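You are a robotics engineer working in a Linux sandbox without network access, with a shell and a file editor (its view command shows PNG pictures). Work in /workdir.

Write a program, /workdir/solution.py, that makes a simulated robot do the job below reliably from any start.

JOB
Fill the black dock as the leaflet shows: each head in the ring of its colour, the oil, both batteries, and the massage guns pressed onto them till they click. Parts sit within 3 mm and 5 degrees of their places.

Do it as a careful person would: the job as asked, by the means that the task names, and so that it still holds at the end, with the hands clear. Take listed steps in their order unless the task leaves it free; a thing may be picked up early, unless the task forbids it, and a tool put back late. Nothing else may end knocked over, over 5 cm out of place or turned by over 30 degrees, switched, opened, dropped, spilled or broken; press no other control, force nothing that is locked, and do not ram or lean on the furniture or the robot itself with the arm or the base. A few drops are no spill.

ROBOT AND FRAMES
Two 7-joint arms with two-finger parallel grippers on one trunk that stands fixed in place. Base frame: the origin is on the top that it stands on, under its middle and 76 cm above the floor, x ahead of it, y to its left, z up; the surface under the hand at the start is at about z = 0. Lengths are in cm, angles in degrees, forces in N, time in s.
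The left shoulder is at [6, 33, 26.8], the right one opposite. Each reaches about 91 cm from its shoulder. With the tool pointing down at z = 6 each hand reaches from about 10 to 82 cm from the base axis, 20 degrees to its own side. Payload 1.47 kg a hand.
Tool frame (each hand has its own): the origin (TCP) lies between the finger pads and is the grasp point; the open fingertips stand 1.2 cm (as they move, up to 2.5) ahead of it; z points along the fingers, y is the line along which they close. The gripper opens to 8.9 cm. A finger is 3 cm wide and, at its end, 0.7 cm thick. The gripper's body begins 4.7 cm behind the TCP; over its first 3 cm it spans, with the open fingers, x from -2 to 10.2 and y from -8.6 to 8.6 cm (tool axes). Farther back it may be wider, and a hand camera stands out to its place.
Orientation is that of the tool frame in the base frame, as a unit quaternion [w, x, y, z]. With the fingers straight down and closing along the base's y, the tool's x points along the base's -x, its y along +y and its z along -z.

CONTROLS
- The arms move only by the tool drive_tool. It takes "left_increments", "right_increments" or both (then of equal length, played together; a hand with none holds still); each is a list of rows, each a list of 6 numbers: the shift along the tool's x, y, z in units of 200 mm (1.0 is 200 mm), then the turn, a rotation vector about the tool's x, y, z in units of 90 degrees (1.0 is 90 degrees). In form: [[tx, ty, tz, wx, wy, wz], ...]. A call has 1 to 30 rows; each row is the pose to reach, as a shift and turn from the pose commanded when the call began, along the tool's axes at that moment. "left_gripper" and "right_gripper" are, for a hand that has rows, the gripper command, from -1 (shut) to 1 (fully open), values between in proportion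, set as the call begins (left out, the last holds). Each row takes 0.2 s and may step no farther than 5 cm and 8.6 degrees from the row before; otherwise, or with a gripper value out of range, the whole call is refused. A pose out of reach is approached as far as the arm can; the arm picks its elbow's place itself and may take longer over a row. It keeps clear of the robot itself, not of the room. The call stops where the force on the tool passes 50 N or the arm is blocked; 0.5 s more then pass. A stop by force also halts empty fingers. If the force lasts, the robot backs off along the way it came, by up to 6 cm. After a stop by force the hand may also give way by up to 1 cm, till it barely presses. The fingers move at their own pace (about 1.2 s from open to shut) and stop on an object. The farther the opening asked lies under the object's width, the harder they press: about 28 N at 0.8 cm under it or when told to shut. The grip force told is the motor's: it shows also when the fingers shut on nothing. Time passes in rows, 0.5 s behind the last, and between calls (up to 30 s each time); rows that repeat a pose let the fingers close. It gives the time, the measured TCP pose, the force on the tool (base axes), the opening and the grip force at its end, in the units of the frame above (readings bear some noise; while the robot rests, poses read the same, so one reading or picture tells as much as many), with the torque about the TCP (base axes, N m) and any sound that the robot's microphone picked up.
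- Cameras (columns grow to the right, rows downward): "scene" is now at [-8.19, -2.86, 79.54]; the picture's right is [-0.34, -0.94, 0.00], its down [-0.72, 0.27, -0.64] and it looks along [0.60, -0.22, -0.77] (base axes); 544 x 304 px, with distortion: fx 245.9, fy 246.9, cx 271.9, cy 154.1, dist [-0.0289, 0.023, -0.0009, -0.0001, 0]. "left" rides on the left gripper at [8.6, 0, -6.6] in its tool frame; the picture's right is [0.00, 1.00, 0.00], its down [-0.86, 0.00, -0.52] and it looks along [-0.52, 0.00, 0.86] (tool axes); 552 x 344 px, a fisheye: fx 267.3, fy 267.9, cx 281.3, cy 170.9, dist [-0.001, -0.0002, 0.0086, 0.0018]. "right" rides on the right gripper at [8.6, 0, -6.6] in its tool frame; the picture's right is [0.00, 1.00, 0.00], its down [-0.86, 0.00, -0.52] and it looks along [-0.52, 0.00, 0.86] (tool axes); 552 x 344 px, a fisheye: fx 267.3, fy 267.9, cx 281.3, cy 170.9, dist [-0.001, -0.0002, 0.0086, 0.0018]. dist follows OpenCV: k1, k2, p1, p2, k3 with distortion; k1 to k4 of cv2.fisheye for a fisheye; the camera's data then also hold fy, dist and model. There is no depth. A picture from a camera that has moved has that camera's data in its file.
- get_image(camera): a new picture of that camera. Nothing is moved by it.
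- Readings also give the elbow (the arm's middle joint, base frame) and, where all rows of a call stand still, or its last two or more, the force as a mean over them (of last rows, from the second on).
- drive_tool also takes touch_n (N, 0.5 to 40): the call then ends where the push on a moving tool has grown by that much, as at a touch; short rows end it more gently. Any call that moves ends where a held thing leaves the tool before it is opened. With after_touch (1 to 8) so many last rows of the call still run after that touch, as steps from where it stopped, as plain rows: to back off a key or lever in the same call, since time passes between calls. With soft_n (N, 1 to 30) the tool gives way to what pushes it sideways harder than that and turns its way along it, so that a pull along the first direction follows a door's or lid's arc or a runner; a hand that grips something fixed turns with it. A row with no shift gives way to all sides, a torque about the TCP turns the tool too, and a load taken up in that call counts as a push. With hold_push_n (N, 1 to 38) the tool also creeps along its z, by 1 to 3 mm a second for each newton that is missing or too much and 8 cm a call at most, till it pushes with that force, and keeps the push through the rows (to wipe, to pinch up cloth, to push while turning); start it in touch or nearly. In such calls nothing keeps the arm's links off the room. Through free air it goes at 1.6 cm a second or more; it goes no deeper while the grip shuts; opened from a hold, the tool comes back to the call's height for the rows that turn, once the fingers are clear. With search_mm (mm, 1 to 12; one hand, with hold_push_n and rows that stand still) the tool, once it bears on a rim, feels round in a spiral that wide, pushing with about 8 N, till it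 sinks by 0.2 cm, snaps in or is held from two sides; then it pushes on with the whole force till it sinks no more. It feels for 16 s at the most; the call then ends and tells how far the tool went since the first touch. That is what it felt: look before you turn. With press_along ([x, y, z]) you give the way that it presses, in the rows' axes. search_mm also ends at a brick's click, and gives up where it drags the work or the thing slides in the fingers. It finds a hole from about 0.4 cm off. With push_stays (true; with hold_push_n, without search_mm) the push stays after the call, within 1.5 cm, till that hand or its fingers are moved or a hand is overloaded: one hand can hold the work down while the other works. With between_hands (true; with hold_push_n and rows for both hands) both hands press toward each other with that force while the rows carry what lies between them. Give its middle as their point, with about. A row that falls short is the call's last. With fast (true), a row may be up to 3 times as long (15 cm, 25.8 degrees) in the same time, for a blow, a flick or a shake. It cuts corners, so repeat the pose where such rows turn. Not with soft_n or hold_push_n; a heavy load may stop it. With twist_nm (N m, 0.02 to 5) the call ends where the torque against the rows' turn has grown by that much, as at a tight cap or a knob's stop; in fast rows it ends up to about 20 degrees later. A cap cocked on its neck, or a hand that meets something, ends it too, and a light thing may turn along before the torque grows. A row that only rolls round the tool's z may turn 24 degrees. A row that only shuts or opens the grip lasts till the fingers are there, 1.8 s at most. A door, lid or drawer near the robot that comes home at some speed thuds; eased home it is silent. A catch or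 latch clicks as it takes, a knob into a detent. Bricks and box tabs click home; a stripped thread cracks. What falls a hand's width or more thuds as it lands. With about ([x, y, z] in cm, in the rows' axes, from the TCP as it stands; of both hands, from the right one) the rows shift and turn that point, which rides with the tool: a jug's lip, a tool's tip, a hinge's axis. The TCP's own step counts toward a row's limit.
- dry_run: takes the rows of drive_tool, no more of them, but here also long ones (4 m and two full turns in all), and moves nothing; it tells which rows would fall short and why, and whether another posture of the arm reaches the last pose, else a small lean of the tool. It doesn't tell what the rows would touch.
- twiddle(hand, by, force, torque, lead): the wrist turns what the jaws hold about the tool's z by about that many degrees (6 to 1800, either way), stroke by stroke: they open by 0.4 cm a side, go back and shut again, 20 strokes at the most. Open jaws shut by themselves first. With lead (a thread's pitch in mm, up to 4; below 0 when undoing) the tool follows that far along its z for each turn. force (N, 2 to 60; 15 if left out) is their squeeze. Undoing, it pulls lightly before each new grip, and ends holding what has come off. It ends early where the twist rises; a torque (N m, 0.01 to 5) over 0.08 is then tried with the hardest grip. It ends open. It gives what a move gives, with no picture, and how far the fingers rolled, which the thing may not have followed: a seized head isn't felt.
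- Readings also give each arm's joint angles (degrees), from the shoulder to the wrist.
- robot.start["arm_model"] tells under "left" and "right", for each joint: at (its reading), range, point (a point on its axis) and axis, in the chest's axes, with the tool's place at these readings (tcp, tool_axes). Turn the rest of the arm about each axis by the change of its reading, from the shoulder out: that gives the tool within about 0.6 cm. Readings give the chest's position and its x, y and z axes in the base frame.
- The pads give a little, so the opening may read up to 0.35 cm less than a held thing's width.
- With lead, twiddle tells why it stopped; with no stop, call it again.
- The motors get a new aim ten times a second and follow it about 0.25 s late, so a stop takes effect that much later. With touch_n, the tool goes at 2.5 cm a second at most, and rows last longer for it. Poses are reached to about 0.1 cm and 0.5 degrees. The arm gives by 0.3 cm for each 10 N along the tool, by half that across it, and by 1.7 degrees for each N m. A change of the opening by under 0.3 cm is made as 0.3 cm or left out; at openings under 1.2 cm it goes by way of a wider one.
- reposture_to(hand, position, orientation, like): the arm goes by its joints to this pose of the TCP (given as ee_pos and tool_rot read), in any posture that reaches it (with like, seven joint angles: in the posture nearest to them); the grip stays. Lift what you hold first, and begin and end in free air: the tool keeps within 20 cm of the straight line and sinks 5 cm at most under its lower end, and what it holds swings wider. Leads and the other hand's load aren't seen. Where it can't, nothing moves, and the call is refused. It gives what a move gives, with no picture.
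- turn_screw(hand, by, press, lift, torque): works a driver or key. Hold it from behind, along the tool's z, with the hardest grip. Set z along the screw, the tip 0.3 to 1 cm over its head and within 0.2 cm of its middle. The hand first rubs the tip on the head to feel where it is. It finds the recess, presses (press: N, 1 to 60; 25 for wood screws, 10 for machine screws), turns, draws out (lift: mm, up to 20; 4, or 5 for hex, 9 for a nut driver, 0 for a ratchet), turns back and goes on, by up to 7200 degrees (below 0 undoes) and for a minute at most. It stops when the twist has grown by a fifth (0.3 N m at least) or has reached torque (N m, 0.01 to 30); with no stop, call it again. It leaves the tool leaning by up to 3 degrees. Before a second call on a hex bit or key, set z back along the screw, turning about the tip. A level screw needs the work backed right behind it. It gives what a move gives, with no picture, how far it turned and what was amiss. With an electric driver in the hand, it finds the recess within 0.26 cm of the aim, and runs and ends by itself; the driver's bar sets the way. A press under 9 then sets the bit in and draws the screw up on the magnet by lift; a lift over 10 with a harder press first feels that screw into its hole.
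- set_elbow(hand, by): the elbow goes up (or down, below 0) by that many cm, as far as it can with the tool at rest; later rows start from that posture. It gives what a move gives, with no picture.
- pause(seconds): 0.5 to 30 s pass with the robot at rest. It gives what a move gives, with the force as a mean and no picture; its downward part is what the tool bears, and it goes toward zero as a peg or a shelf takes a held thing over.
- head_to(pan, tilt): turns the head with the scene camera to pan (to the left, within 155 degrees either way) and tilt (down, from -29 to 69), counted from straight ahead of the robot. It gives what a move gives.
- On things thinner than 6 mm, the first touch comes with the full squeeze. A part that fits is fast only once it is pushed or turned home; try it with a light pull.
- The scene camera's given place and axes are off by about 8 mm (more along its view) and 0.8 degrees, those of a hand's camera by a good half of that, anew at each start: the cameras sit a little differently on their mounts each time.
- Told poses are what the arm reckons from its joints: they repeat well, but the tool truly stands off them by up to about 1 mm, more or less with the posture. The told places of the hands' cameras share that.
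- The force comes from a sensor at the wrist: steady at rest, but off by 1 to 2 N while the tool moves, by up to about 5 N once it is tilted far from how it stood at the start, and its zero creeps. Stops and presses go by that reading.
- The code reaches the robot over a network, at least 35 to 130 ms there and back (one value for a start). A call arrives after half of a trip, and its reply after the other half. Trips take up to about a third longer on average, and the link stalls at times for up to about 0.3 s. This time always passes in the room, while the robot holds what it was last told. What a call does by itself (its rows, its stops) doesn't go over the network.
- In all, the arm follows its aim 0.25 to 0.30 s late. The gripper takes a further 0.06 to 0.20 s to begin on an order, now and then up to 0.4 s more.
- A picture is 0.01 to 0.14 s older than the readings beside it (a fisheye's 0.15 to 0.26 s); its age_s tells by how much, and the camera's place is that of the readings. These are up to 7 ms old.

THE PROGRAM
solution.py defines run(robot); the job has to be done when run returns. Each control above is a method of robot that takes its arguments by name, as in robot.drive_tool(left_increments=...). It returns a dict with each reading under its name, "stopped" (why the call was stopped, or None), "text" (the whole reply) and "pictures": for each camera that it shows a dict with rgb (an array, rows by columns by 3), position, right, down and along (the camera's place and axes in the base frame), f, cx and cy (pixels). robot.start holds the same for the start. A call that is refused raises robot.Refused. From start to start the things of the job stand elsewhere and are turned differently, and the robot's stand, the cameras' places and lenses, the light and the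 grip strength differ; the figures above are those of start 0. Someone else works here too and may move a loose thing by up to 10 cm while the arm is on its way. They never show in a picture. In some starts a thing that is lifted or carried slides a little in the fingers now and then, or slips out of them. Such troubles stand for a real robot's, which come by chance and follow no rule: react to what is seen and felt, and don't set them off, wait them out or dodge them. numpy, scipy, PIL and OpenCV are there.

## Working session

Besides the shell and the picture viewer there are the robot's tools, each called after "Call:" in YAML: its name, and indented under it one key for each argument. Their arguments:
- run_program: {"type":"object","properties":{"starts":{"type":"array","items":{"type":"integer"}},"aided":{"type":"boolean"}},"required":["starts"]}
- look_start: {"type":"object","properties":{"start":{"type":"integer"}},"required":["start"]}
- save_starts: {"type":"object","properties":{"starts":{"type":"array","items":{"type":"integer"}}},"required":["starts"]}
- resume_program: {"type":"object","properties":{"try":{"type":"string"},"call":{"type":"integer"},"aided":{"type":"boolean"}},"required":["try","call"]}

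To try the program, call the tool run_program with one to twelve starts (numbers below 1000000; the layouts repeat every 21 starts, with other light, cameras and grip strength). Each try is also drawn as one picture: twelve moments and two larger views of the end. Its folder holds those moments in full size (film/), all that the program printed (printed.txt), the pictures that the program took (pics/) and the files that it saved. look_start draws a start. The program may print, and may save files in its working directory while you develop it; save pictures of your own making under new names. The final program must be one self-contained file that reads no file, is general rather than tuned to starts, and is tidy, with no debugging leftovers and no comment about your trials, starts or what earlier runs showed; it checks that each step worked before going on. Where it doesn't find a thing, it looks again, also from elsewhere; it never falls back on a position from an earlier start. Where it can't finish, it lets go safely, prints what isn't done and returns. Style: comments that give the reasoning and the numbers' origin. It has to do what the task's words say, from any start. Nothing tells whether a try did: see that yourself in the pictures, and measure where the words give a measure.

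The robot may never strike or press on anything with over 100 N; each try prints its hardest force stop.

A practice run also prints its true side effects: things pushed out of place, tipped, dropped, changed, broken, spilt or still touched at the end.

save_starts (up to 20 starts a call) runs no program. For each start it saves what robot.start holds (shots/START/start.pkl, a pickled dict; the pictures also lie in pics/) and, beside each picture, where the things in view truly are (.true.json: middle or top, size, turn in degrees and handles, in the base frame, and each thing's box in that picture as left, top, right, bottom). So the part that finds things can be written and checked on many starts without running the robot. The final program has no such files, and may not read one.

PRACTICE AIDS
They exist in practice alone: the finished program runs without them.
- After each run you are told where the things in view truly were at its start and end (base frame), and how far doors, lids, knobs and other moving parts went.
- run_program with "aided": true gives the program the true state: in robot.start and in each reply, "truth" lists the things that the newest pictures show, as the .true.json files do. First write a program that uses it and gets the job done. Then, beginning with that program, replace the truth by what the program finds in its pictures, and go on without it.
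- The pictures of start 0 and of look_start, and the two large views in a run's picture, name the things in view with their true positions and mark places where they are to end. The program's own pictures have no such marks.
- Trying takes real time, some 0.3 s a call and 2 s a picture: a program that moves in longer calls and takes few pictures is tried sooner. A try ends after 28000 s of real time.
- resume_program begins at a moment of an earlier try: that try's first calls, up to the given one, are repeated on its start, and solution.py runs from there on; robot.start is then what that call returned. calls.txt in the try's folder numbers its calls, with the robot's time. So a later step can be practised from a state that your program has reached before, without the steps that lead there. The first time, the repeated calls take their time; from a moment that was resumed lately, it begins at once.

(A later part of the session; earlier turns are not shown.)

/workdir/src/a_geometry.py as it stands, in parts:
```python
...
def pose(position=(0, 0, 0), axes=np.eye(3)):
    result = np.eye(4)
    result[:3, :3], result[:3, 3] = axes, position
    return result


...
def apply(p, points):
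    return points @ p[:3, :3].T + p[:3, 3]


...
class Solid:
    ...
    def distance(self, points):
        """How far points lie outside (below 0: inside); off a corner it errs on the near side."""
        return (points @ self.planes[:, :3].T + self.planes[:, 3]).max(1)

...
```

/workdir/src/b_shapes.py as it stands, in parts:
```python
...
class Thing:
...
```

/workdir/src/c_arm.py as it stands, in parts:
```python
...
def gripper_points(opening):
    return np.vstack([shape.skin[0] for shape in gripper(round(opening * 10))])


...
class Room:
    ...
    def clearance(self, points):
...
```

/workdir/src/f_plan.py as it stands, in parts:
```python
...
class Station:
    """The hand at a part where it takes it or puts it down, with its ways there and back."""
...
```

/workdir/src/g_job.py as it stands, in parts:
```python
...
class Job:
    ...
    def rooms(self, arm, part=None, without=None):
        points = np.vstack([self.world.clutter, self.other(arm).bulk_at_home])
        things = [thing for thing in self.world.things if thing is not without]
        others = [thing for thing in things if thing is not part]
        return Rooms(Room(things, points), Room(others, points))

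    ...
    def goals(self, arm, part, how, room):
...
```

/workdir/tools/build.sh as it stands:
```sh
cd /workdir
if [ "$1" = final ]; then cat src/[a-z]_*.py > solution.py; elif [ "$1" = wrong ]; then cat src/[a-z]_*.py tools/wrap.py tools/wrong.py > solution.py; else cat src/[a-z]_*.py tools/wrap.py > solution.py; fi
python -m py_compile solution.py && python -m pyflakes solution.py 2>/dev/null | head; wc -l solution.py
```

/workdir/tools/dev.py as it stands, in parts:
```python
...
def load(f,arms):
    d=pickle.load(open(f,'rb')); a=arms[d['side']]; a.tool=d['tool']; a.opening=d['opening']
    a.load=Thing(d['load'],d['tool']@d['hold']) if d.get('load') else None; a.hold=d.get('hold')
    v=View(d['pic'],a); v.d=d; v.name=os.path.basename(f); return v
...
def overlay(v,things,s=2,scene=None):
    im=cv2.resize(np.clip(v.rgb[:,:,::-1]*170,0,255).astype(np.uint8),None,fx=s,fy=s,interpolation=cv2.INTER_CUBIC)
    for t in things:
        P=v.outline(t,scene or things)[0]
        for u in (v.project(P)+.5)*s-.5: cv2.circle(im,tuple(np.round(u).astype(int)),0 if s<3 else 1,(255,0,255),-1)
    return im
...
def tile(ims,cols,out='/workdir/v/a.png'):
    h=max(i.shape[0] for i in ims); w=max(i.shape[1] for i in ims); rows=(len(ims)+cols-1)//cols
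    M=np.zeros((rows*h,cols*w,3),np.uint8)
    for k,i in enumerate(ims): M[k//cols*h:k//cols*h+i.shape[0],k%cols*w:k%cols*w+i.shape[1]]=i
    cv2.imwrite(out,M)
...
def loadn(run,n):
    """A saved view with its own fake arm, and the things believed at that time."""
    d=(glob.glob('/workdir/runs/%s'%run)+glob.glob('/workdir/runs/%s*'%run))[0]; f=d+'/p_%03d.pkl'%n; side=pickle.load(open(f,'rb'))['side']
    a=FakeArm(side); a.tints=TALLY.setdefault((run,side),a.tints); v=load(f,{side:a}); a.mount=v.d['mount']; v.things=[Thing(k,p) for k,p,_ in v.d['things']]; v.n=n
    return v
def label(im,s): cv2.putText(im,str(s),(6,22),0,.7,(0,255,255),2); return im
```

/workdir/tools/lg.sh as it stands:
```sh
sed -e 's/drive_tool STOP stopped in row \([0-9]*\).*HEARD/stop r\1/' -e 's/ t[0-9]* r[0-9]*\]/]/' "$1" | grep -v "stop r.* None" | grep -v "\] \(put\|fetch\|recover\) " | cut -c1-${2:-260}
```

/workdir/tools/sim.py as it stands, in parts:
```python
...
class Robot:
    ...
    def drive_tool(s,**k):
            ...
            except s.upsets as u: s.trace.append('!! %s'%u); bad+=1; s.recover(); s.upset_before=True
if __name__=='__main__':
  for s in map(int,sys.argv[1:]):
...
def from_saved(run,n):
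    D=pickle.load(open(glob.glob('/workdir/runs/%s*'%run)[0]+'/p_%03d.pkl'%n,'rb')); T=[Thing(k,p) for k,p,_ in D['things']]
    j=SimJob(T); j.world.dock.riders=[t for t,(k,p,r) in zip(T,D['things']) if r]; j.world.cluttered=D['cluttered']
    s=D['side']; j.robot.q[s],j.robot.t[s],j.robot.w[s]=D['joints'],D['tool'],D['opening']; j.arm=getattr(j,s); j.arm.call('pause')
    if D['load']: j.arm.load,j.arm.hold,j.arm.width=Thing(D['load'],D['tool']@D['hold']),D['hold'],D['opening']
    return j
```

View /workdir/runs/022_start63/film.png

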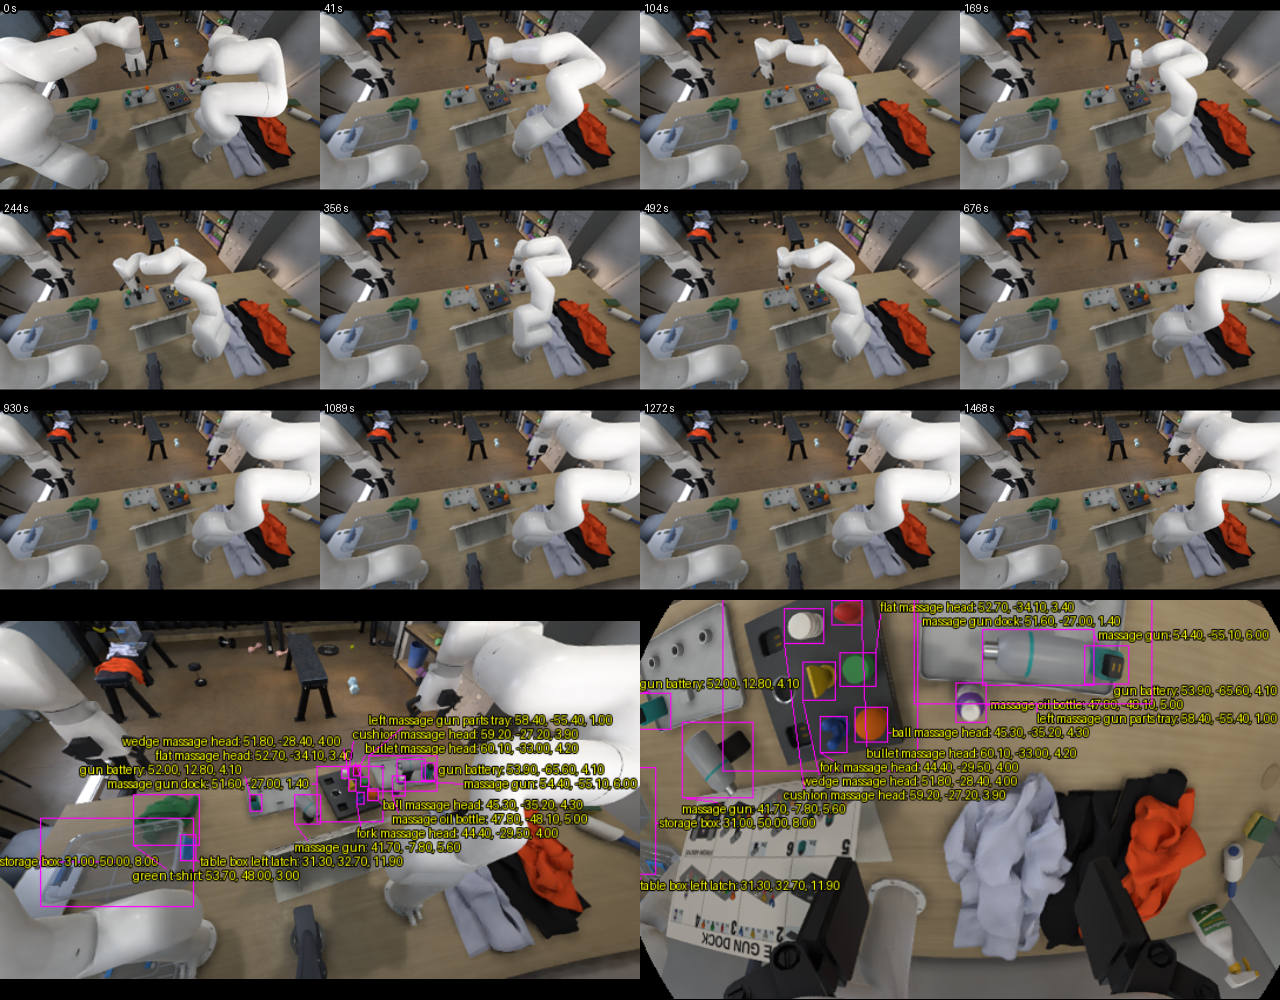

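```bash
cd /workdir; sh tools/build.sh; cat > /tmp/t1.py <<'EOF'
exec(open('/workdir/tools/sim.py').read().replace("__name__=='__main__'","False"))
for n in (53,):
    j=from_saved('022_start63',n); arm=j.arm; part=arm.load
    D=pickle.load(open('/workdir/runs/022_start63/p_053.pkl','rb'))
    print(arm.hold.round(2), arm.width)
    v=loadn('022_start63',53); print(type(v), v.__dict__.keys())
    for dy in (0,0.21):
        hold=pose((-0.05*(dy>0),dy,-0.08*(dy>0)))@arm.hold
        room=j.rooms(arm)
        g=j.goals(arm,part,'dock',room)
        st=Station(part,g.poses[0],hold,arm.width,False)
        hand=apply(st.tool,gripper_points(st.opening)); d=Thing('oil',st.where).distance(hand)
        print(dy,'own gap',d.min(), gripper_points(st.opening)[d.argmin()], st.clearance(room.others))
EOF
OMP_NUM_THREADS=1 python /tmp/t1.py; cat tools/dev.py
```

```text
2049 solution.py
[[ 0.71 -0.71 -0.    0.  ]
 [-0.71 -0.71  0.    0.  ]
 [-0.    0.   -1.    6.14]
 [ 0.    0.    0.    1.  ]] 3.21
<class '__main__.View'> dict_keys(['arm', 'tool', 'rgb', 'labels', 'told', 'focal', 'middle', 'lens', 'blockers', 'd', 'name', 'things', 'n'])
0 own gap 0.446366143467648 [-0.07 -1.5  -4.08] 0.9460416666666678
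0.21 own gap 0.23209298977825532 [-0.07  1.5  -4.08] 0
import pickle,sys,glob,time,os
for f in sorted(glob.glob('/workdir/src/[a-z]_*.py')): exec(compile(open(f).read(),f,'exec'))
np.set_printoptions(precision=2,suppress=True,linewidth=200)
NAME={'massage gun dock':'dock','massage oil bottle':'oil','gun battery':'battery','massage gun':'gun','massage gun dock leaflet':'leaflet'}
def kind_of(n): return NAME.get(n) or ('tray' if n.endswith('parts tray') else n.split()[0] if n.endswith('massage head') else None)
class FakeArm:
    def __init__(s,side): s.side=side; s.mount=np.eye(4); s.load=None; s.tints=np.zeros((len(TINTS)-1,)*2)
def load(f,arms):
    d=pickle.load(open(f,'rb')); a=arms[d['side']]; a.tool=d['tool']; a.opening=d['opening']
    a.load=Thing(d['load'],d['tool']@d['hold']) if d.get('load') else None; a.hold=d.get('hold')
    v=View(d['pic'],a); v.d=d; v.name=os.path.basename(f); return v
def true_things(views):
    T={}
    for v in views:
        for t in v.d['truth']:
            k=kind_of(t['name'])
            if k:
                c=SHAPES[k].centre*[1,1,0]+[0,0,t['size'][2]/2]
                th=Thing(k,pose(t['centre'])@turn(Z,t['yaw'])@pose(-c)); th.t=t; T[k,tuple(t['centre'])]=th
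    return list(T.values())
def overlay(v,things,s=2,scene=None):
    im=cv2.resize(np.clip(v.rgb[:,:,::-1]*170,0,255).astype(np.uint8),None,fx=s,fy=s,interpolation=cv2.INTER_CUBIC)
    for t in things:
        P=v.outline(t,scene or things)[0]
        for u in (v.project(P)+.5)*s-.5: cv2.circle(im,tuple(np.round(u).astype(int)),0 if s<3 else 1,(255,0,255),-1)
    return im
PAL=np.array([(255,0,255),(90,140,170),(0,0,0),(70,70,70),(160,160,160),(255,255,255),(0,0,255),(0,128,255),(0,255,255),(0,200,0),(180,180,0),(255,60,0),(200,0,140)],np.uint8)
def tile(ims,cols,out='/workdir/v/a.png'):
    h=max(i.shape[0] for i in ims); w=max(i.shape[1] for i in ims); rows=(len(ims)+cols-1)//cols
    M=np.zeros((rows*h,cols*w,3),np.uint8)
    for k,i in enumerate(ims): M[k//cols*h:k//cols*h+i.shape[0],k%cols*w:k%cols*w+i.shape[1]]=i
    cv2.imwrite(out,M)
def showm(a): return '%s %s'%(a.mount[:3,3],np.degrees(spin(a.mount)))
def crop(v,t,scene,s=5,n=330):
    im=overlay(v,[t],s,scene); c=((v.project(t.centre)+.5)*s).astype(int); im=cv2.copyMakeBorder(im,n,n,n,n,0)
    c=np.clip(c,0,np.array(v.labels.shape[::-1])*s)
    return im[c[1]+n//2:c[1]+n//2+n,c[0]+n//2:c[0]+n//2+n]
TALLY={}
def loadn(run,n):
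    """A saved view with its own fake arm, and the things believed at that time."""
    d=(glob.glob('/workdir/runs/%s'%run)+glob.glob('/workdir/runs/%s*'%run))[0]; f=d+'/p_%03d.pkl'%n; side=pickle.load(open(f,'rb'))['side']
    a=FakeArm(side); a.tints=TALLY.setdefault((run,side),a.tints); v=load(f,{side:a}); a.mount=v.d['mount']; v.things=[Thing(k,p) for k,p,_ in v.d['things']]; v.n=n
    return v
def label(im,s): cv2.putText(im,str(s),(6,22),0,.7,(0,255,255),2); return im
```

```bash
cd /workdir; grep -h SPOIL runs/022_*/log.txt | cut -c1-100; sh tools/lg.sh runs/022_start67/log.txt 270 | sed -n '26,110p'
```

```text
[c48 t134 r145] SPOIL dock by [ 5.7 -1.8  0. ] turn 8
[c125 t302 r304] SPOIL bullet by [ 5.1 -2.6 -0.4] turn 20
[c157 t402 r421] SPOIL flat by [-6.8  7.  -0.4] turn 11
[c50 t135 r147] SPOIL dock by [-1.4  0.4  0. ] turn 3
[c89 t225 r237] SPOIL fork by [ 5.1  6.3 -0.4] turn 17
[c173 t415 r427] SPOIL oil by [-0.1 -0.7  0. ] turn 4
[c195 t458 r471] SPOIL battery by [-2.4  1.1 -0. ] turn 19
[c248 t573 r579] SPOIL gun by [ 3.2 -0.3  0. ] turn 21
[c70 t184 r198] SPOIL dock by [-3.8 -4.6  0. ] turn 4
[c172 t449 r495] SPOIL fork by [4.  0.5 0. ] turn 21
[c231 t570 r603] SPOIL bullet by [ 0.3 -2.1  0. ] turn 15
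[c281 t703 r772] SPOIL ball by [-0.7 -0.1  0. ] turn 1
[c324 t811 r901] SPOIL oil by [ 6.6 -5.8  0. ] turn 26
[c61 t157 r174] SPOIL wedge by [ 0.7 -9.8 -0.4] turn 14
[c136 t323 r336] SPOIL dock by [-0.6  0.4  0. ] turn 2
[c157 t374 r397] SPOIL flat by [0.4 0.6 0. ] turn 0
[c178 t421 r443] SPOIL ball by [-2.2 -3.4  0. ] turn 2
[c226 t547 r581] SPOIL battery by [-1.7 -1.1  0. ] turn 7
[c50 t135 r156] SPOIL dock by [ 0.7 -2.9  0. ] turn 6
[c89 t223 r242] SPOIL fork by [ 1.5 -0.1  0. ] turn 12
[c200 t491 r502] SPOIL ball by [-0.3  0.6  0. ] turn 2
[c221 t545 r561] SPOIL oil by [ 3.4 -1.2  0. ] turn 15
[c290 t694 r720] SPOIL gun by [ 1.7 -6.1  0. ] turn 19
[c40 t108 r120] SPOIL cushion by [0.6 0.3 0. ] turn 3
[c52 t140 r159] SPOIL dock by [0.3 1.5 0. ] turn 1
[c111 t265 r283] SPOIL bullet by [-4.6 -2.5  0. ] turn 5
[c178 t418 r431] SPOIL ball by [-8.1 -1.7  0. ] turn 7
[c230 t558 r577] SPOIL battery by [-1.5  0.3  0. ] turn 7
[c39]  check [9, 10, 11] battery 0.67/3 d0.00 a0.1 err[-0.14  0.08 -0.09] y0 t0/0 | gun 0.83/3 d0.00 a0.0 err[-0.09  0.12 -0.05] y-0 t0/0 | ball 0.95/3 d0.00 a0.3 err[-0.08  0.07 -0.06] y-0 t0/0 | flat 0.91/3 d0.01 a1.3 err[-0.15  0.1  -0.02] y0 t0/0 | fork 0.77/3 d0.02
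[c40]    elbow [ 20.  45.  30.  61. -17.  78. -68.] [ 24.  43.  23.  61. -12.  77. -71.]
[c40] take r cushion [ 65.8 -49.9   5.7] y139 l0 c0.72 q[ 24.  43.  23.  61. -12.  77. -71.]
[c44]  check [12] oil 0.85/1 d0.13 a0.1  | battery 0.75/1 d0.10 a0.6  | gun 0.91/1 d0.04 a0.2  | bullet 0.83/1 d0.45 a0.1  | wedge 0.88/1 d0.11 a0.2  | cushion 0.87/1 d0.06 a1.3 err[-0.07  0.06 -0.05] y-0 t0/0 | tray 0.81/1 d0.13 a0.0 
[c46]  feel left -0.04 F [0.3 0.1 0. ] off [-0.03 -0.06 -0.04]
Looking again: the fingers missed the cushion
[c51] survey r 
[c60]  search [13, 14, 15] [ 66. -50.   3.] not:  hunches []
      found cushion 0.74 [ 59.02 -54.34   1.77] yaw -34 tilt 73 err[-0.18  0.06 -0.03] y0 t73/74 
[c60]  check [13, 14, 15] oil 0.75/3 d0.10 a1.3 err[-0.17  0.02 -0.03] y0 t0/0 | battery 0.65/3 d0.05 a0.0 err[-0.05 -0.   -0.09] y1 t0/0 | gun 0.82/3 d0.01 a0.5 err[-0.11 -0.07 -0.05] y1 t0/0 | bullet 0.82/3 d0.42 a0.2 err[-0.15  0.09  0.01] y0 t0/0 | wedge 0.80/3 d0.0
[c60] take r battery [ 58.2 -58.4   5.9] y93 l15 c0.20 q[-16.  33.   4.  76.   2.  71. -77.]
[c64]  check [16] battery 0.69/1 d0.02 a0.0 err[-0.04  0.01 -0.09] y1 t0/0 | gun 0.88/1 d0.04 a0.2  | wedge 0.54/1 d0.12 a0.6  | tray 0.82/1 d0.74 a0.0 
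[c66]  feel left 0.01 F [-0.2  0.3  0. ] off [-0.01  0.03  0.02]
[c70]  hold 17 battery ['0.69', '0.63', '0.76', '0.54', '0.85'] d [0.02 0.07 0.15] rot [-0.4 -5.  -0.6] w4.02 err[-0.03  0.11 -0.16] y1 t5/0
[c70] SPOIL dock by [-3.8 -4.6  0. ] turn 4
[c73]  hold 18 battery ['0.76', '0.70', '0.97', '0.37', '0.97'] d [-0.05 -0.06 -0.24] rot [0.4 3.  0.1] w4.02 err[-0.07  0.07  0.06] y1 t3/5
[c73]  check [18] 
[c73] lower r battery [ 50.2 -72.1   5.5] y149 l13 c1.60 SPOT q[-28.  40. -18.  83.  10.  69. -16.]
[c75]  feel left 0.96 F [-0.2  0.3  0.2] off [0.03 0.   0.96]
[c79]  check [19] battery 0.77/1 d0.09 a0.1 err[-0.12  0.07 -0.09] y0 t0/0
[c79] take r gun [ 57.7 -48.    8.7] y93 l15 c1.60 q[-30.  45. -17.  69.   9.  80. -15.]
[c82]  check [20] gun 0.79/1 d0.06 a0.1 err[-0.07 -0.08 -0.05] y0 t0/0 | bullet 0.54/1 d0.64 a0.2  | wedge 0.80/1 d0.06 a1.1  | tray 0.93/1 d0.80 a0.2  | cushion 0.82/1 d0.25 a0.8 
[c84]  feel left 0.02 F [ 0.1  0.1 -0.4] off [ 0.  -0.1 -0. ]
[c88]  hold 21 gun ['0.97', '0.97', '0.98', '0.97', '0.98'] d [-0.07  0.05  0.02] rot [ 0. -0. -0.] w4.95 err[-0.05 -0.04  0.  ] y-1 t0/0
[c91]  hold 22 gun ['0.98', '0.98', '1.00', '0.98', '1.00'] d [-0.02 -0.05 -0.01] rot [ 0. -0. -0.] w4.95 err[0.07 0.03 0.04] y0 t0/0
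[c91]  check [22] LOST dock 0.03/1 d0.64 a4.2 err[-3.38 -5.    0.02] y-0 t0/0
[c91] survey r 
[c94]  hold 23 gun ['0.99', '0.99', '0.99', '0.99', '0.99'] d [-0.03  0.02  0.02] rot [ 0. -0. -0.] w4.95 err[-0.06  0.04  0.01] y-0 t19/19
[c97]  hold 24 gun ['0.73', '0.73', '0.97', '0.73', '0.25'] d [-0.24 -0.08  0.2 ] rot [ 1.2 -2.5 -0.5] w4.95 err[-0.03  0.05  0.07] y0 t36/36
[c100]  hold 25 gun ['0.96', '0.96', '0.97', '0.96', '0.44'] d [ 0.11 -0.    0.06] rot [-0. -0. -0.] w4.95 err[-0.03  0.15  0.07] y-0 t17/17
[c100]  search [23, 24, 25] [ 51. -23.   3.] not: dock 0.87 hunches []
[c100]  check [23, 24, 25] oil 0.76/2 d0.08 a0.2 err[-0.    0.06 -0.03] y0 t0/0
[c104]  hold 26 gun ['0.94', '0.94', '0.95', '0.94', '0.37'] d [-0.11  0.04 -0.02] rot [-0. -0. -0.] w4.95 err[-0.05 -0.01  0.  ] y1 t17/17
[c105]    elbow [ -0.  27. -36.  72.  11.  84.  63.] [-13.  24. -17.  72.   3.  83.  68.]
[c108]  hold 27 gun ['0.68', '0.68', '0.96', '0.68', '0.32'] d [-0.09 -0.11  0.07] rot [ 1.6 -1.  -0.3] w4.95 err[-0.04  0.02  0.05] y-0 t35/35
[c111]  hold 28 gun ['0.95', '0.95', '0.90', '0.95', '0.37'] d [ 0.08 -0.03  0.02] rot [0. 0. 0.] w4.95 err[0.04 0.09 0.11] y0 t16/16
[c111]  search [26, 27, 28] [ 60 -50   3] not:  hunches []
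      found dock 0.75 [ 55.16 -18.23   1.42] yaw -1 tilt 0 err[-0.24  0.07  0.02] y0 t0/0 
[c111]  check [26, 27, 28] oil 0.82/1 d0.09 a0.8 err[-0.09  0.06 -0.03] y0 t0/0 | bullet 0.93/2 d0.71 a0.5 err[-0.09  0.17  0.01] y-0 t0/0 | wedge 0.73/2 d0.09 a0.9 err[-0.13  0.18 -0.01] y1 t0/0 | tray 0.85/1 d0.21 a0.2 err[-0.26  0.14 -0.05] y1 t0/0
[c114]  hold 29 gun ['0.98', '0.98', '0.98', '0.98', '0.98'] d [-0.02  0.04 -0.  ] rot [-0. -0.  0.] w4.95 err[0.07 0.03 0.09] y0 t0/0
[c114]  check [29] 
[c114] lower r gun [ 46.6 -36.    8.6] y180 l12 c1.60 SPOT q[ -3.   4.   0. 128.  -4.  59.   0.]
[c116]  feel left 0.89 F [-0.4  0.4 -2.7] off [ 0.05 -0.01  0.89]
[c120]  check [30] gun 0.91/1 d0.07 a0.3 err[ 0.03  0.07 -0.05] y1 t0/0
[c120] take r cushion [ 61.  -54.9   3.7] y157 l14 c0.47 q[ -2.   4.   0. 122.  -3.  65.   0.]
[c123]  check [31] oil 0.85/1 d0.12 a0.4  | bullet 0.88/1 d0.02 a0.3  | wedge 0.81/1 d0.15 a1.6  | tray 0.67/1 d0.09 a1.0  | cushion 0.69/1 d0.27 a1.1 err[-0.11  0.09 -0.11] y-0 t74/74
[c125]  feel left 0.09 F [ 0.   0.4 -0.5] off [-0.03 -0.07  0.1 ]
[c129]  hold 32 cushion ['0.51', '0.12', '0.09', '0.09', '0.24'] d [ 0.03 -0.01  0.06] rot [0. 0. 0.] w3.43 err[-0.17  0.09 -0.06] y0 t73/75
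[c132]  hold 33 cushion ['0.78', '0.78', '0.79', '0.83', '0.52'] d [-0.09  0.    0.05] rot [-0.  0. -0.] w3.39 err[-0.12 -0.02 -0.25] y-0 t0/2
[c132]  check [33] 
[c132] lower r cushion [ 61.1 -19.4   6.6] y164 l60 c0.87 q[  23.   18.   -1.  129. -120.   37.  148.]
[c134]  feel left 0.61 F [ 0.8 -0.3  1.3] off [ 0.05 -0.03  0.61]
[c138]  check [34] oil 0.75/1 d0.11 a1.0  | dock 0.92/1 d0.03 a0.1 err[-0.25  0.03  0.02] y0 t0/0 | cushion 0.87/1 d0.10 a0.3 err[-0.22  0.1  -0.08] y-0 t0/0
Looking again: no way to take the wedge
[c141] survey r 
[c145]    elbow [  0.  39. -41.  72.  32.  69.  21.] [-20.  33. -10.  74.  10.  64.  31.]
[c151]  search [35, 36, 37] [ 67. -55.   3.] not:  hunches []
      found wedge 0.81 [ 66.71 -55.29   3.58] yaw 93 tilt 0 err[-0.09  0.11 -0.02] y1 t0/0 
[c151]  check [35, 36, 37] bullet 0.82/2 d0.08 a0.3 err[-0.1   0.09  0.01] y-0 t0/0 | tray 0.80/3 d0.21 a1.0 err[-0.31 -0.01 -0.05] y1 t0/0 | wedge 0.81/3 d0.01 a0.1 err[-0.08  0.12 -0.02] y1 t0/0
[c151] take r wedge [ 66.7 -55.3   6. ] y-177 l0 c1.60 q[-24.  23.  10.  89.  -0.  58. -78.]
[c154]  check [38] bullet 0.87/1 d0.02 a0.8  | tray 0.82/1 d0.21 a0.0  | wedge 0.73/1 d0.07 a0.2 err[-0.03  0.08 -0.02] y1 t0/0
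[c156]  feel left -0.05 F [-0.3  0.  -0.3] off [ 0.01 -0.03 -0.05]
[c160]  hold 39 wedge ['0.87', '0.87', '0.42', '0.87', '0.46'] d [-0.01 -0.03 -0.08] rot [-0. -0.  0.] w4.17 err[-0.01 -0.02  0.01] y1 t0/0
[c163]  hold 40 wedge ['0.14', '0.78', '0.42', '0.80', '0.54'] d [0.03 0.04 1.15] rot [0. 0. 0.] w4.17 err[-0.02 -0.02 -0.03] y-0 t0/0
[c163]  check [40] oil 0.75/1 d0.16 a0.3  | dock 0.83/1 d0.14 a0.0 err[-0.11  0.02  0.02] y1 t0/0 | cushion 0.80/1 d0.14 a0.0 
[c166]  hold 41 wedge ['0.72', '0.72', '0.74', '0.73', '0.43'] d [ 0.02 -0.03 -0.05] rot [ 0.  0. -0.] w4.17 err[0.01 0.08 0.02] y-0 t0/0
[c166]  check [41] oil 0.75/1 d0.04 a0.2  | dock 0.83/1 d0.02 a0.0 err[-0.12  0.03  0.02] y0 t0/0 | cushion 0.86/1 d0.05 a0.6 
[c166] lower r wedge [ 55.3 -19.7   7.4] y-91 l0 c0.87 q[ -4.  17.  20. 117.  -8.  48. -69.]
[c168]  feel left 0.82 F [-0.2  0.   0.3] off [ 0.05 -0.01  0.82]
[c172]  check [42] oil 0.74/1 d0.03 a0.5  | dock 0.81/1 d0.03 a0.0 err[-0.15  0.04  0.02] y0 t0/0 | cushion 0.88/1 d0.07 a0.1  | wedge 0.96/1 d0.03 a0.1 err[-0.01  0.13  0.01] y0 t0/0
[c172] SPOIL fork by [4.  0.5 0. ] turn 21
[c172] go_home r 
[c175] calibrate l 
[c181]  mount [ 0.47  0.36 -0.29] [-0.03  0.36  0.03] ['0.72', '0.63', '0.90', '0.76'] err[-0.08 -0.02  0.02] y0 t0/0
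[c181] take l fork [67.8  9.9  7.3] y-178 l0 c0.31 q[39. 38.  5. 68. -8. 64. 82.]
[c184]  check [45] gun 0.83/1 d0.06 a1.2  | ball 0.96/1 d0.11 a0.9  | flat 0.94/1 d0.02 a1.2  | LOST fork 0.00/1 d0.87 a3.0 err[3.14 0.14 0.05] y-17 t0/0 | tray 0.82/1 d0.28 a0.3 
[c184] survey l 
[c184] go_home l 
[c195]  search [46, 47, 48] [68. 10.  3.] not:  hunches []
      found fork 0.80 [63.75  9.32  3.65] yaw -67 tilt 0 err[-0.15 -0.08  0.05] y1 t0/0 
[c195]  check [46, 47, 48] battery 0.66/3 d0.08 a0.1 err[-0.18  0.01 -0.09] y0 t0/0 | gun 0.87/3 d0.09 a1.3 err[-0.11  0.06 -0.05] y0 t0/0 | ball 0.92/3 d0.13 a0.8 err[-0.1   0.03 -0.06] y0 t0/0 | flat 0.89/3 d0.06 a0.1 err[-0.16  0.05 -0.02] y0 t0/0 | tray 0.87/3 d0.24
[c195] take r gun [57.9  8.1  8.7] y-90 l0 c1.02 q[ 37.  30.   6.  88. -18.  37. -27.]
[c198]  check [49] gun 0.77/1 d0.09 a0.1 err[-0.03  0.09 -0.05] y0 t0/0 | flat 0.95/1 d0.09 a0.6  | tray 0.77/1 d0.19 a0.8  | fork 0.87/1 d0.10 a0.5 
[c200]  feel left -0.02 F [-0.5  0.1  0.2] off [ 0.05 -0.   -0.02]
[c204]  hold 50 gun ['0.86', '0.86', '0.88', '0.87', '0.39'] d [ 0.04  0.01 -0.08] rot [ 0.  0. -0.] w4.91 err[-0.02  0.14  0.04] y0 t0/0
```

```bash
cd /workdir; sh tools/lg.sh runs/022_start68/log.txt 300 | grep -B22 -A32 "^Looking"
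```

```text
[c217]  hold 54 oil ['0.60', '0.59', '0.62', '0.64', '0.62'] d [-0.03  0.13  0.1 ] rot [-0. -0.  0.] w3.20 err[-0.15 -0.03 -0.08] y-0 t0/1
[c220]  hold 55 oil ['0.73', '0.73', '0.78', '0.22', '0.78'] d [-0.05 -0.03 -0.05] rot [ 0. -0.  0.] w3.20 err[-0.08 -0.13 -0.01] y-0 t0/0
[c220]  check [55] cushion 0.91/1 d0.13 a0.1  | wedge 0.87/1 d0.17 a2.9  | fork 0.95/1 d0.06 a0.7 
[c220] lower r oil [ 53.2 -25.9   7. ] y-170 l0 c0.95 q[ 21.  11. -12. 125.   3.  44.  -3.]
[c222]  feel left 0.82 F [-0.9 -0.1  0.3] off [0.01 0.01 0.82]
[c226]  check [56] cushion 0.87/1 d0.06 a0.2  | wedge 0.67/1 d0.06 a2.8  | fork 0.93/1 d0.05 a0.3  | oil 0.83/1 d0.11 a0.7 err[-0.08 -0.05  0.02] y-0 t0/0
[c226] SPOIL battery by [-1.7 -1.1  0. ] turn 7
[c226] take r battery [ 56.9 -67.7   6. ] y105 l0 c1.60 q[ 20.   8. -12. 124.   3.  49.  -3.]
[c229]  check [57] LOST battery 0.06/1 d0.28 a5.4 err[-1.9  -1.43 -0.09] y2 t0/0 | tray 0.59/1 d0.50 a0.8 
[c230]    elbow [-10.  38. -32.  86.  22.  62.  28.] [-18.  36. -22.  86.  14.  61.  32.]
[c230] survey r 
[c239]  search [58, 59, 60] [ 57. -68.   3.] not:  hunches []
      found battery 0.64 [ 58.69 -66.57   4.01] yaw 97 tilt 0 err[-0.11  0.03 -0.09] y-1 t0/0 
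[c239]  check [58, 59, 60] gun 0.80/2 d0.12 a0.2 err[-0.05 -0.04 -0.05] y-1 t0/0 | tray 0.70/3 d0.25 a0.2 err[-0.23  0.09 -0.05] y-1 t0/0 | battery 0.64/3 d0.00 a0.1 err[-0.11  0.03 -0.09] y-1 t0/0
[c239] take r battery [ 58.7 -66.6   6. ] y97 l0 c1.60 q[-24.  17.  -7.  98.   7.  56. -82.]
[c243]  check [61] gun 0.96/1 d0.04 a0.2  | tray 0.90/1 d0.21 a0.3  | battery 0.57/1 d0.02 a0.2 err[-0.13  0.03 -0.09] y-1 t0/0
[c245]  feel left 0.00 F [-0.9  0.   0.1] off [-0.04  0.01  0.  ]
[c249]  hold 62 battery ['0.64', '0.49', '0.59', '0.75', '0.61'] d [-0.    0.11  0.  ] rot [ 0. -0. -0.] w4.00 err[-0.13 -0.07 -0.04] y0 t0/1
[c253]  hold 63 battery ['0.83', '0.52', '0.81', '0.80', '0.85'] d [ 0.03 -0.05 -0.12] rot [ 0. -0. -0.] w4.00 err[0.02 0.04 0.06] y0 t0/0
[c253]  check [63] cushion 0.93/1 d0.08 a0.1  | bullet 1.00/1 d0.06 a0.3  | flat 0.98/1 d0.11 a0.3 
[c253] lower r battery [ 53.8 -18.6   6.3] y-95 l0 c0.94 q[ 10.  15.   7. 120.  -3.  45. -65.]
[c255]  feel left 1.80 F [ 0.4  1.7 -2.4] off [-0.06  0.03  1.8 ]
Looking again: the battery did not go into its place
[c257] survey r 
[c261]  hold 64 battery ['0.72', '0.72', '0.46', '0.72', '0.84'] d [0.   0.03 0.07] rot [ 0. -0. -0.] w4.00 err[-0.09 -0.08  0.04] y-0 t11/10
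[c264]  hold 65 battery ['0.66', '0.66', '0.78', '0.68', '0.51'] d [-0.15 -0.04 -0.06] rot [ 0.8 -1.7  0.5] w4.00 err[-0.12 -0.1  -0.  ] y-0 t22/24
[c267]  hold 66 battery ['0.89', '0.89', '0.47', '0.91', '0.91'] d [ 0.03 -0.06  0.04] rot [-0.  0. -0.] w4.00 err[-0.08 -0.06  0.05] y-1 t9/10
[c267]  search [64, 65, 66] [ 59. -27.   3.] not: dock 0.82 oil 0.54 bullet 0.35 wedge 0.30 hunches []
      found ball 0.93 [ 65.54 -34.76   4.15] yaw -0 tilt 0 err[-0.16 -0.06 -0.15] y0 t0/0 RIDER
      found flat 0.60 [ 66.24 -27.16   3.22] yaw 3 tilt 0 err[-0.06 -0.06 -0.18] y-0 t0/0 RIDER
      found fork 0.69 [ 59.68 -34.1    3.25] yaw 84 tilt 0 err[-0.12 -0.   -0.75] y-0 t0/0 RIDER
      found cushion 0.67 [ 61.07 -19.2    3.05] yaw -4 tilt 0 err[-0.23 -0.   -0.85] y0 t0/0 RIDER
[c267]  check [64, 65, 66] LOST ball 0.93/2 d0.02 a0.0 err[-0.16 -0.06 -0.13] y-0 t0/0 | LOST flat 0.60/3 d0.02 a0.2 err[-0.06 -0.06 -0.16] y-0 t0/0 | LOST fork 0.55/2 d0.15 a1.2 err[-0.21  0.06 -0.64] y1 t0/0 | LOST cushion 0.73/2 d0.07 a0.3 err[-0.26  0.04 -0.8 ] y0 t0/0
[c267]  search [64, 65, 66] [ 59. -27.   3.] not: cushion 0.36 hunches []
      found dock 0.48 [ 59.02 -26.59   1.42] yaw 85 tilt 0 err[-0.08 -0.09  0.02] y-0 t0/0 
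      found wedge 0.00 [ 60.41 -26.72   3.99] yaw 85 tilt 0 err[-0.19 -0.02 -0.01] y-1 t0/0 RIDER
      found bullet 0.00 [ 66.87 -19.78   4.21] yaw 25 tilt 0 err[-0.13 -0.08  0.01] y-0 t0/0 RIDER
      found oil 0.00 [ 53.04 -26.04   5.77] yaw 40 tilt 0 err[-0.16 -0.14 -0.03] y-0 t0/0 RIDER
      found ball 0.98 [ 65.56 -34.76   4.37] yaw -2 tilt 0 err[-0.14 -0.06  0.07] y0 t0/0 RIDER
      found flat 0.73 [ 66.23 -27.17   3.34] yaw 89 tilt 0 err[-0.07 -0.07 -0.06] y0 t0/0 RIDER
      found fork 0.85 [ 59.7  -34.11   4.  ] yaw 84 tilt 0 err[-0.1  -0.01 -0.  ] y-0 t0/0 RIDER
[c271]  hold 67 battery ['0.88', '0.88', '0.39', '0.88', '0.75'] d [0.03 0.1  0.  ] rot [ 0.  0. -0.] w4.00 err[-0.14 -0.06 -0.01] y-1 t11/11
[c274]  hold 68 battery ['0.83', '0.83', '0.63', '0.84', '0.83'] d [-0.02 -0.02 -0.03] rot [-0. -0.  0.] w4.00 err[-0.18 -0.06  0.09] y-1 t22/23
[c277]  hold 69 battery ['0.87', '0.88', '0.86', '0.90', '0.86'] d [-0.08 -0.06  0.5 ] rot [-0. -0.  0.] w4.00 err[-0.05 -0.03  0.04] y-0 t9/10
[c277]  search [67, 68, 69] [ 66. -35.   3.] not: cushion 0.35 hunches []
[c277]  check [67, 68, 69] dock 0.73/1 d0.05 a0.1 err[-0.05 -0.05  0.02] y-0 t0/0 | wedge 0.50/1 d0.08 a1.0 err[-0.16  0.06 -0.02] y-0 t0/0 | bullet 0.92/2 d0.13 a0.0 err[-0.01 -0.06  0.05] y0 t0/0 | oil 0.92/1 d0.13 a0.0 err[-0.13 -0.02 -0.05] y0 t0/0 | flat 0.70/2 d0.07 a0.2 err[-0.   -0.05 -0.08]
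[c280]  hold 70 battery ['0.83', '0.42', '0.82', '0.80', '0.71'] d [0.01 0.06 0.05] rot [-0. -0.  0.] w4.00 err[-0.08 -0.08 -0.04] y-1 t10/10
[c283]  hold 71 battery ['0.80', '0.80', '0.64', '0.81', '0.62'] d [-0.02 -0.02 -0.05] rot [-0. -0.  0.] w4.00 err[-0.07 -0.1   0.06] y-0 t22/23
[c286]  hold 72 battery ['0.89', '0.88', '0.87', '0.86', '0.87'] d [ 0.01 -0.05  0.02] rot [-0. -0.  0.] w4.00 err[ 0.   -0.    0.04] y-1 t9/10
[c286]  search [70, 71, 72] [ 67. -20.   3.] not: cushion 0.25 hunches []
[c286]  check [70, 71, 72] wedge 0.92/1 d0.05 a0.3 err[-0.12  0.04 -0.03] y-1 t0/0 | oil 0.89/1 d0.09 a0.3 err[-0.2  -0.04 -0.04] y0 t0/0 | ball 0.99/2 d0.10 a0.1 err[-0.17 -0.05 -0.02] y-0 t0/0 | flat 0.65/2 d0.08 a0.1 err[-0.1  -0.05 -0.1 ] y-0 t0/0 | fork 0.90/1 d0.06 a0.1 err[-0.11 -0.01 -0.  ] 
[c290]  hold 73 battery ['0.87', '0.87', '0.92', '0.85', '0.76'] d [-0.08  0.11  0.48] rot [-0. -0.  0.] w4.00 err[-0.16 -0.04 -0.05] y-0 t10/10
[c291]    elbow [  4.  20. -36.  91.  18.  64.  23.] [-19.  17.  -8.  91.   8.  62.  30.]
[c294]  hold 74 battery ['0.81', '0.81', '0.89', '0.90', '0.89'] d [-0.04 -0.03 -0.05] rot [-0. -0.  0.] w4.00 err[-0.11 -0.03 -0.05] y-1 t22/22
[c297]  hold 75 battery ['0.86', '0.33', '0.85', '0.86', '0.85'] d [-0.01 -0.05  0.01] rot [-0. -0.  0.] w4.00 err[-0.1  -0.06  0.04] y-0 t9/10
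```

```bash
cd /workdir; sed -n 40,52p runs/022_start67/calls.txt | cut -c1-260; cat > /tmp/t2.py <<'EOF'
exec(open('/workdir/tools/dev.py').read())
ims=[]
for n in (7,12,14,15):
    v=loadn('022_start67',n); ims.append(label(overlay(v,v.things,s=1) if 0 else cv2.resize(v.d['pic']['rgb'][:,:,::-1],None,fx=1.3,fy=1.3),n))
    print(n,[(t['name'][:8],t['centre'],t.get('tilt')) for t in v.d['truth'] if t['name'][:4] in('cush','bull','left','wedg')])
tile(ims,2)
EOF
python /tmp/t2.py
```

```text
40 109.9 s set_elbow
41 119.5 s drive_tool
42 121.6 s drive_tool
43 122.7 s pause
44 122.7 s get_image
45 124.2 s drive_tool
46 128.0 s drive_tool
47 129.8 s drive_tool
48 131.5 s drive_tool
49 133.6 s pause
50 134.9 s drive_tool
51 136.5 s drive_tool
52 140.9 s drive_tool
7 [('bullet m', [66.2, -39.4, 3.8], 0), ('wedge ma', [66.8, -55.4, 3.6], 0), ('cushion ', [65.9, -50.0, 3.5], 0), ('left mas', [61.8, -47.6, 1.0], 0)]
12 [('bullet m', [66.2, -39.4, 3.8], 0), ('wedge ma', [66.8, -55.4, 3.6], 0), ('cushion ', [65.9, -50.0, 3.5], 0), ('left mas', [61.8, -47.6, 1.0], 0)]
14 [('bullet m', [66.2, -39.4, 3.8], 0), ('wedge ma', [66.8, -55.4, 3.6], 0), ('cushion ', [59.2, -54.4, 1.8], 74), ('left mas', [61.8, -47.6, 1.0], 0)]
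15 [('bullet m', [66.2, -39.4, 3.8], 0), ('wedge ma', [66.8, -55.4, 3.6], 0), ('cushion ', [59.2, -54.4, 1.8], 74), ('left mas', [61.8, -47.6, 1.0], 0)]
```

View /workdir/v/a.png

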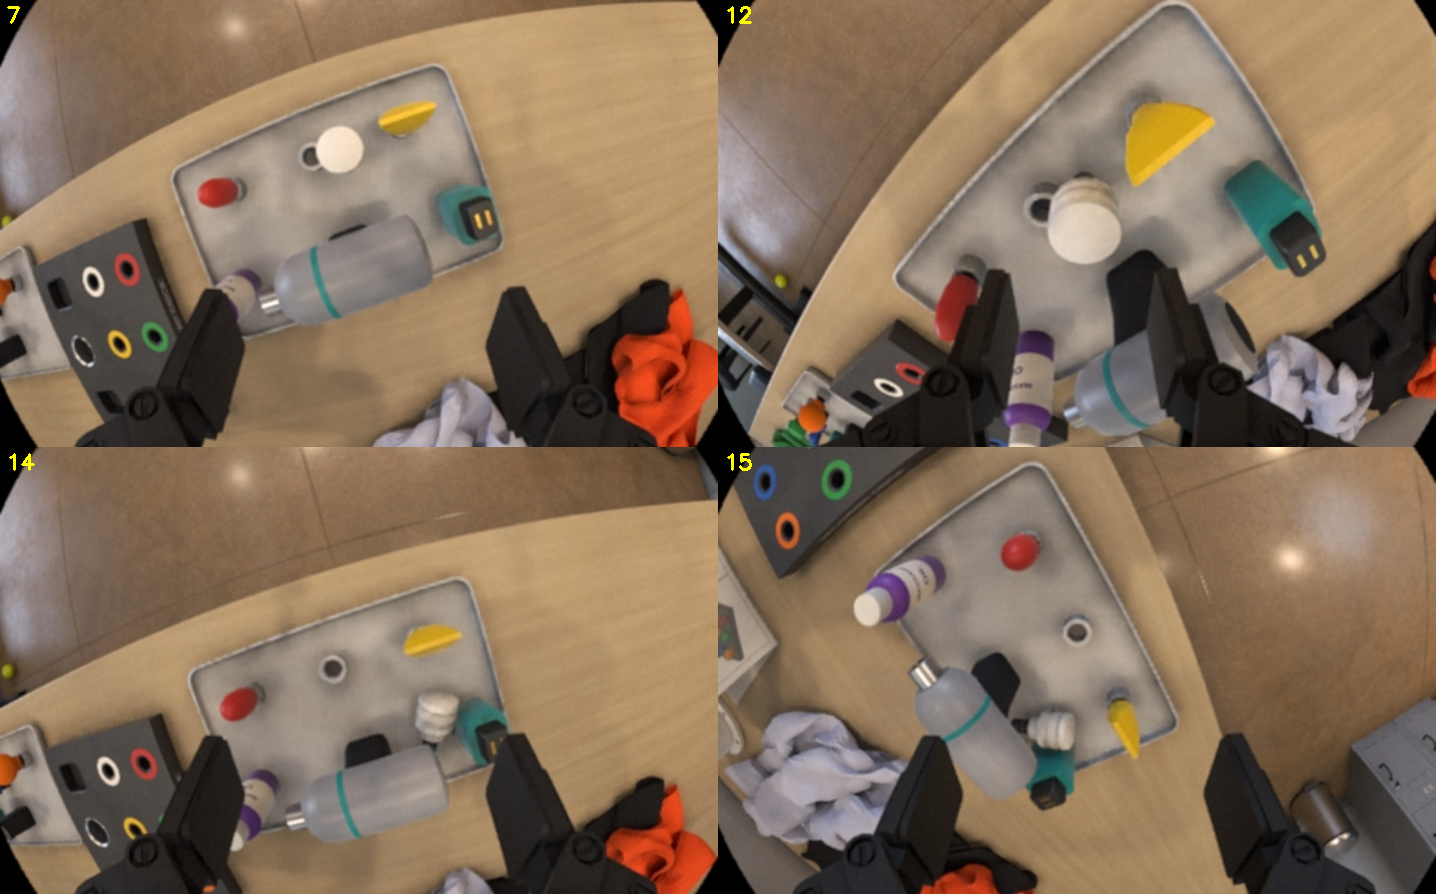

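```bash
cd /workdir; cat > solution.py <<'EOF'
def run(robot):
    print({k: robot.start[k] for k in ('time', 'right_ee_pos', 'right_width', 'right_finger_force', 'right_wrist_force')}, robot.start.get('heard'))
    r = robot.get_image(camera='right')
    print([(t['name'][:8], t['centre'], t.get('tilt')) for t in r.get('truth', []) if t['name'][:4] == 'cush'])
EOF
```

```text
(no output)
```

Call:
resume_program:
  try: "022_start67"
  call: 46
  aided: true

```text
start 67: the program ran to its end; ended at 128 s after 1 calls; force stops 0; side effects: none; picture: runs/023_start67/film.png
truly, at the start (base frame, cm): massage gun dock middle [55.4, -18.3, 1.4], turned -1.0 degrees; ball massage head middle [66.7, -0.3, 3.9], turned 90.0 degrees; flat massage head middle [66.7, 15.7, 3.0], turned 90.0 degrees; bullet massage head middle [66.2, -39.4, 3.8], turned 92.0 degrees; fork massage head middle [63.9, 9.4, 3.6], turned 112.0 degrees; wedge massage head middle [66.8, -55.4, 3.6], turned 92.0 degrees; cushion massage head middle [65.9, -50.0, 3.5], turned -166.0 degrees; massage oil bottle middle [57.4, -37.1, 5.4], turned 92.0 degrees; gun battery middle [58.2, -58.1, 4.1], turned 92.0 degrees; gun battery middle [58.0, 18.1, 4.1], turned 90.0 degrees; massage gun middle [57.8, -47.6, 6.0], turned -178.0 degrees; massage gun middle [58.0, 7.6, 6.0], turned 0.0 degrees; right massage gun parts tray middle [62.0, 7.7, 1.0], turned 90.0 degrees; massage gun dock leaflet middle [24.0, -12.0, 13.3], turned 93.0 degrees; table box left latch middle [36.3, 37.7, 11.9], turned to 148.0 degrees (shut 0.0, open 150.0); tee shirt middle [16.4, -51.0, 2.2], its own corners (two of the hem, then the upper outer ends) [[-9.1, -39.6, 0.3], [-9.0, -55.9, 0.9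], [25.4, -60.5, 3.5], [26.5, -40.3, 4.6]], the middle of its top edge [38.5, -51.4, 0.8], 34% lying open
truly, at the end (base frame, cm): massage gun dock middle [55.4, -18.3, 1.4], turned -1.0 degrees; ball massage head middle [66.7, -0.3, 3.9], turned 90.0 degrees; flat massage head middle [66.7, 15.7, 3.0], turned 90.0 degrees; bullet massage head middle [66.2, -39.4, 3.8], turned 92.0 degrees; fork massage head middle [63.9, 9.4, 3.6], turned 112.0 degrees; wedge massage head middle [66.8, -55.4, 3.6], turned 92.0 degrees; cushion massage head middle [59.2, -54.4, 1.8], turned -107.0 degrees; massage oil bottle middle [57.4, -37.1, 5.4], turned 92.0 degrees; gun battery middle [58.2, -58.1, 4.1], turned 92.0 degrees; gun battery middle [58.0, 18.1, 4.1], turned 90.0 degrees; massage gun middle [57.8, -47.6, 6.0], turned -178.0 degrees; massage gun middle [58.0, 7.6, 6.0], turned 0.0 degrees; left massage gun parts tray middle [61.8, -47.6, 1.0], turned 92.0 degrees; table box left latch middle [36.3, 37.7, 11.9], turned to 148.0 degrees (shut 0.0, open 150.0); storage box middle [36.0, 55.0, 8.0], turned 91.0 degrees; green t-shirt middle [58.7, 53.0, 3.0], its own corners (two of the hem, then the upper outer ends) [[66.4, 50.9, 0.2], [59.8, 55.9, 0.5], [59.9, 61.6, 0.1], [64.2, 44.1, 0.1]], the middle of its top edge [48.8, 55.5, 0.9], 18% lying open
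truly, parts that move: table box left latch turns from 0 (shut) to 150 (open) degrees: 148 at the start, 148 to 148 on the way, 148 at the end
{'time': 128.0, 'right_ee_pos': [65.79, -50.0, 5.72], 'right_width': 4.84, 'right_finger_force': 0.0, 'right_wrist_force': [0.3, 0.1, 0.0]} None
[('cushion ', [59.2, -54.4, 1.8], 74)]
```

```bash
cd /workdir; cat > solution.py <<'EOF'
def run(robot):
    def show():
        r = robot.get_image(camera='right')
        print(r['time'], r['right_ee_pos'], [(t['centre'], t.get('tilt')) for t in r.get('truth', []) if t['name'][:4] == 'cush'])
    show()
    for k in range(7):
        robot.drive_tool(right_increments=[[0, 0, 0.5 / 20, 0, 0, 0], [0, 0, 1 / 20, 0, 0, 0]], touch_n=6)
        show()
EOF
```

```text
(no output)
```

Call:
resume_program:
  try: "022_start67"
  call: 45
  aided: true

```text
start 67: the program crashed; ended at 124 s after 1 calls; force stops 0; side effects: none; picture: runs/024_start67/film.png
truly, at the start (base frame, cm): massage gun dock middle [55.4, -18.3, 1.4], turned -1.0 degrees; ball massage head middle [66.7, -0.3, 3.9], turned 90.0 degrees; flat massage head middle [66.7, 15.7, 3.0], turned 90.0 degrees; bullet massage head middle [66.2, -39.4, 3.8], turned 92.0 degrees; fork massage head middle [63.9, 9.4, 3.6], turned 112.0 degrees; wedge massage head middle [66.8, -55.4, 3.6], turned 92.0 degrees; cushion massage head middle [65.9, -50.0, 3.5], turned -166.0 degrees; massage oil bottle middle [57.4, -37.1, 5.4], turned 92.0 degrees; gun battery middle [58.2, -58.1, 4.1], turned 92.0 degrees; gun battery middle [58.0, 18.1, 4.1], turned 90.0 degrees; massage gun middle [57.8, -47.6, 6.0], turned -178.0 degrees; massage gun middle [58.0, 7.6, 6.0], turned 0.0 degrees; right massage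 gun parts tray middle [62.0, 7.7, 1.0], turned 90.0 degrees; massage gun dock leaflet middle [24.0, -12.0, 13.3], turned 93.0 degrees; table box left latch middle [36.3, 37.7, 11.9], turned to 148.0 degrees (shut 0.0, open 150.0); tee shirt middle [16.4, -51.0, 2.2], its own corners (two of the hem, then the upper outer ends) [[-9.1, -39.6, 0.3], [-9.0, -55.9, 0.9], [25.4, -60.5, 3.5], [26.5, -40.3, 4.6]], the middle of its top edge [38.5, -51.4, 0.8], 34% lying open
truly, at the end (base frame, cm): massage gun dock middle [55.4, -18.3, 1.4], turned -1.0 degrees; ball massage head middle [66.7, -0.3, 3.9], turned 90.0 degrees; flat massage head middle [66.7, 15.7, 3.0], turned 90.0 degrees; bullet massage head middle [66.2, -39.4, 3.8], turned 92.0 degrees; fork massage head middle [63.9, 9.4, 3.6], turned 112.0 degrees; wedge massage head middle [66.8, -55.4, 3.6], turned 92.0 degrees; cushion massage head middle [65.9, -50.0, 3.5], turned -166.0 degrees; massage oil bottle middle [57.4, -37.1, 5.4], turned 92.0 degrees; gun battery middle [58.2, -58.1, 4.1], turned 92.0 degrees; gun battery middle [58.0, 18.1, 4.1], turned 90.0 degrees; massage gun middle [57.8, -47.6, 6.0], turned -178.0 degrees; massage gun middle [58.0, 7.6, 6.0], turned 0.0 degrees; left massage gun parts tray middle [61.8, -47.6, 1.0], turned 92.0 degrees; table box left latch middle [36.3, 37.7, 11.9], turned to 148.0 degrees (shut 0.0, open 150.0); storage box middle [36.0, 55.0, 8.0], turned 91.0 degrees; green t-shirt middle [58.7, 53.0, 3.0], its own corners (two of the hem, then the upper outer ends) [[66.4, 50.9, 0.2], [59.8, 55.9, 0.5], [59.9, 61.6, 0.1], [64.2, 44.1, 0.1]], the middle of its top edge [48.8, 55.5, 0.9], 18% lying open
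truly, parts that move: table box left latch turns from 0 (shut) to 150 (open) degrees: 148 at the start, 148 to 148 on the way, 148 at the end
Traceback (most recent call last):
  File "solution.py", line 5, in run
    show()
    ~~~~^^
  File "solution.py", line 4, in show
    print(r['time'], r['right_ee_pos'], [(t['centre'], t.get('tilt')) for t in r.get('truth', []) if t['name'][:4] == 'cush'])
          ~^^^^^^^^
KeyError: 'time'
```

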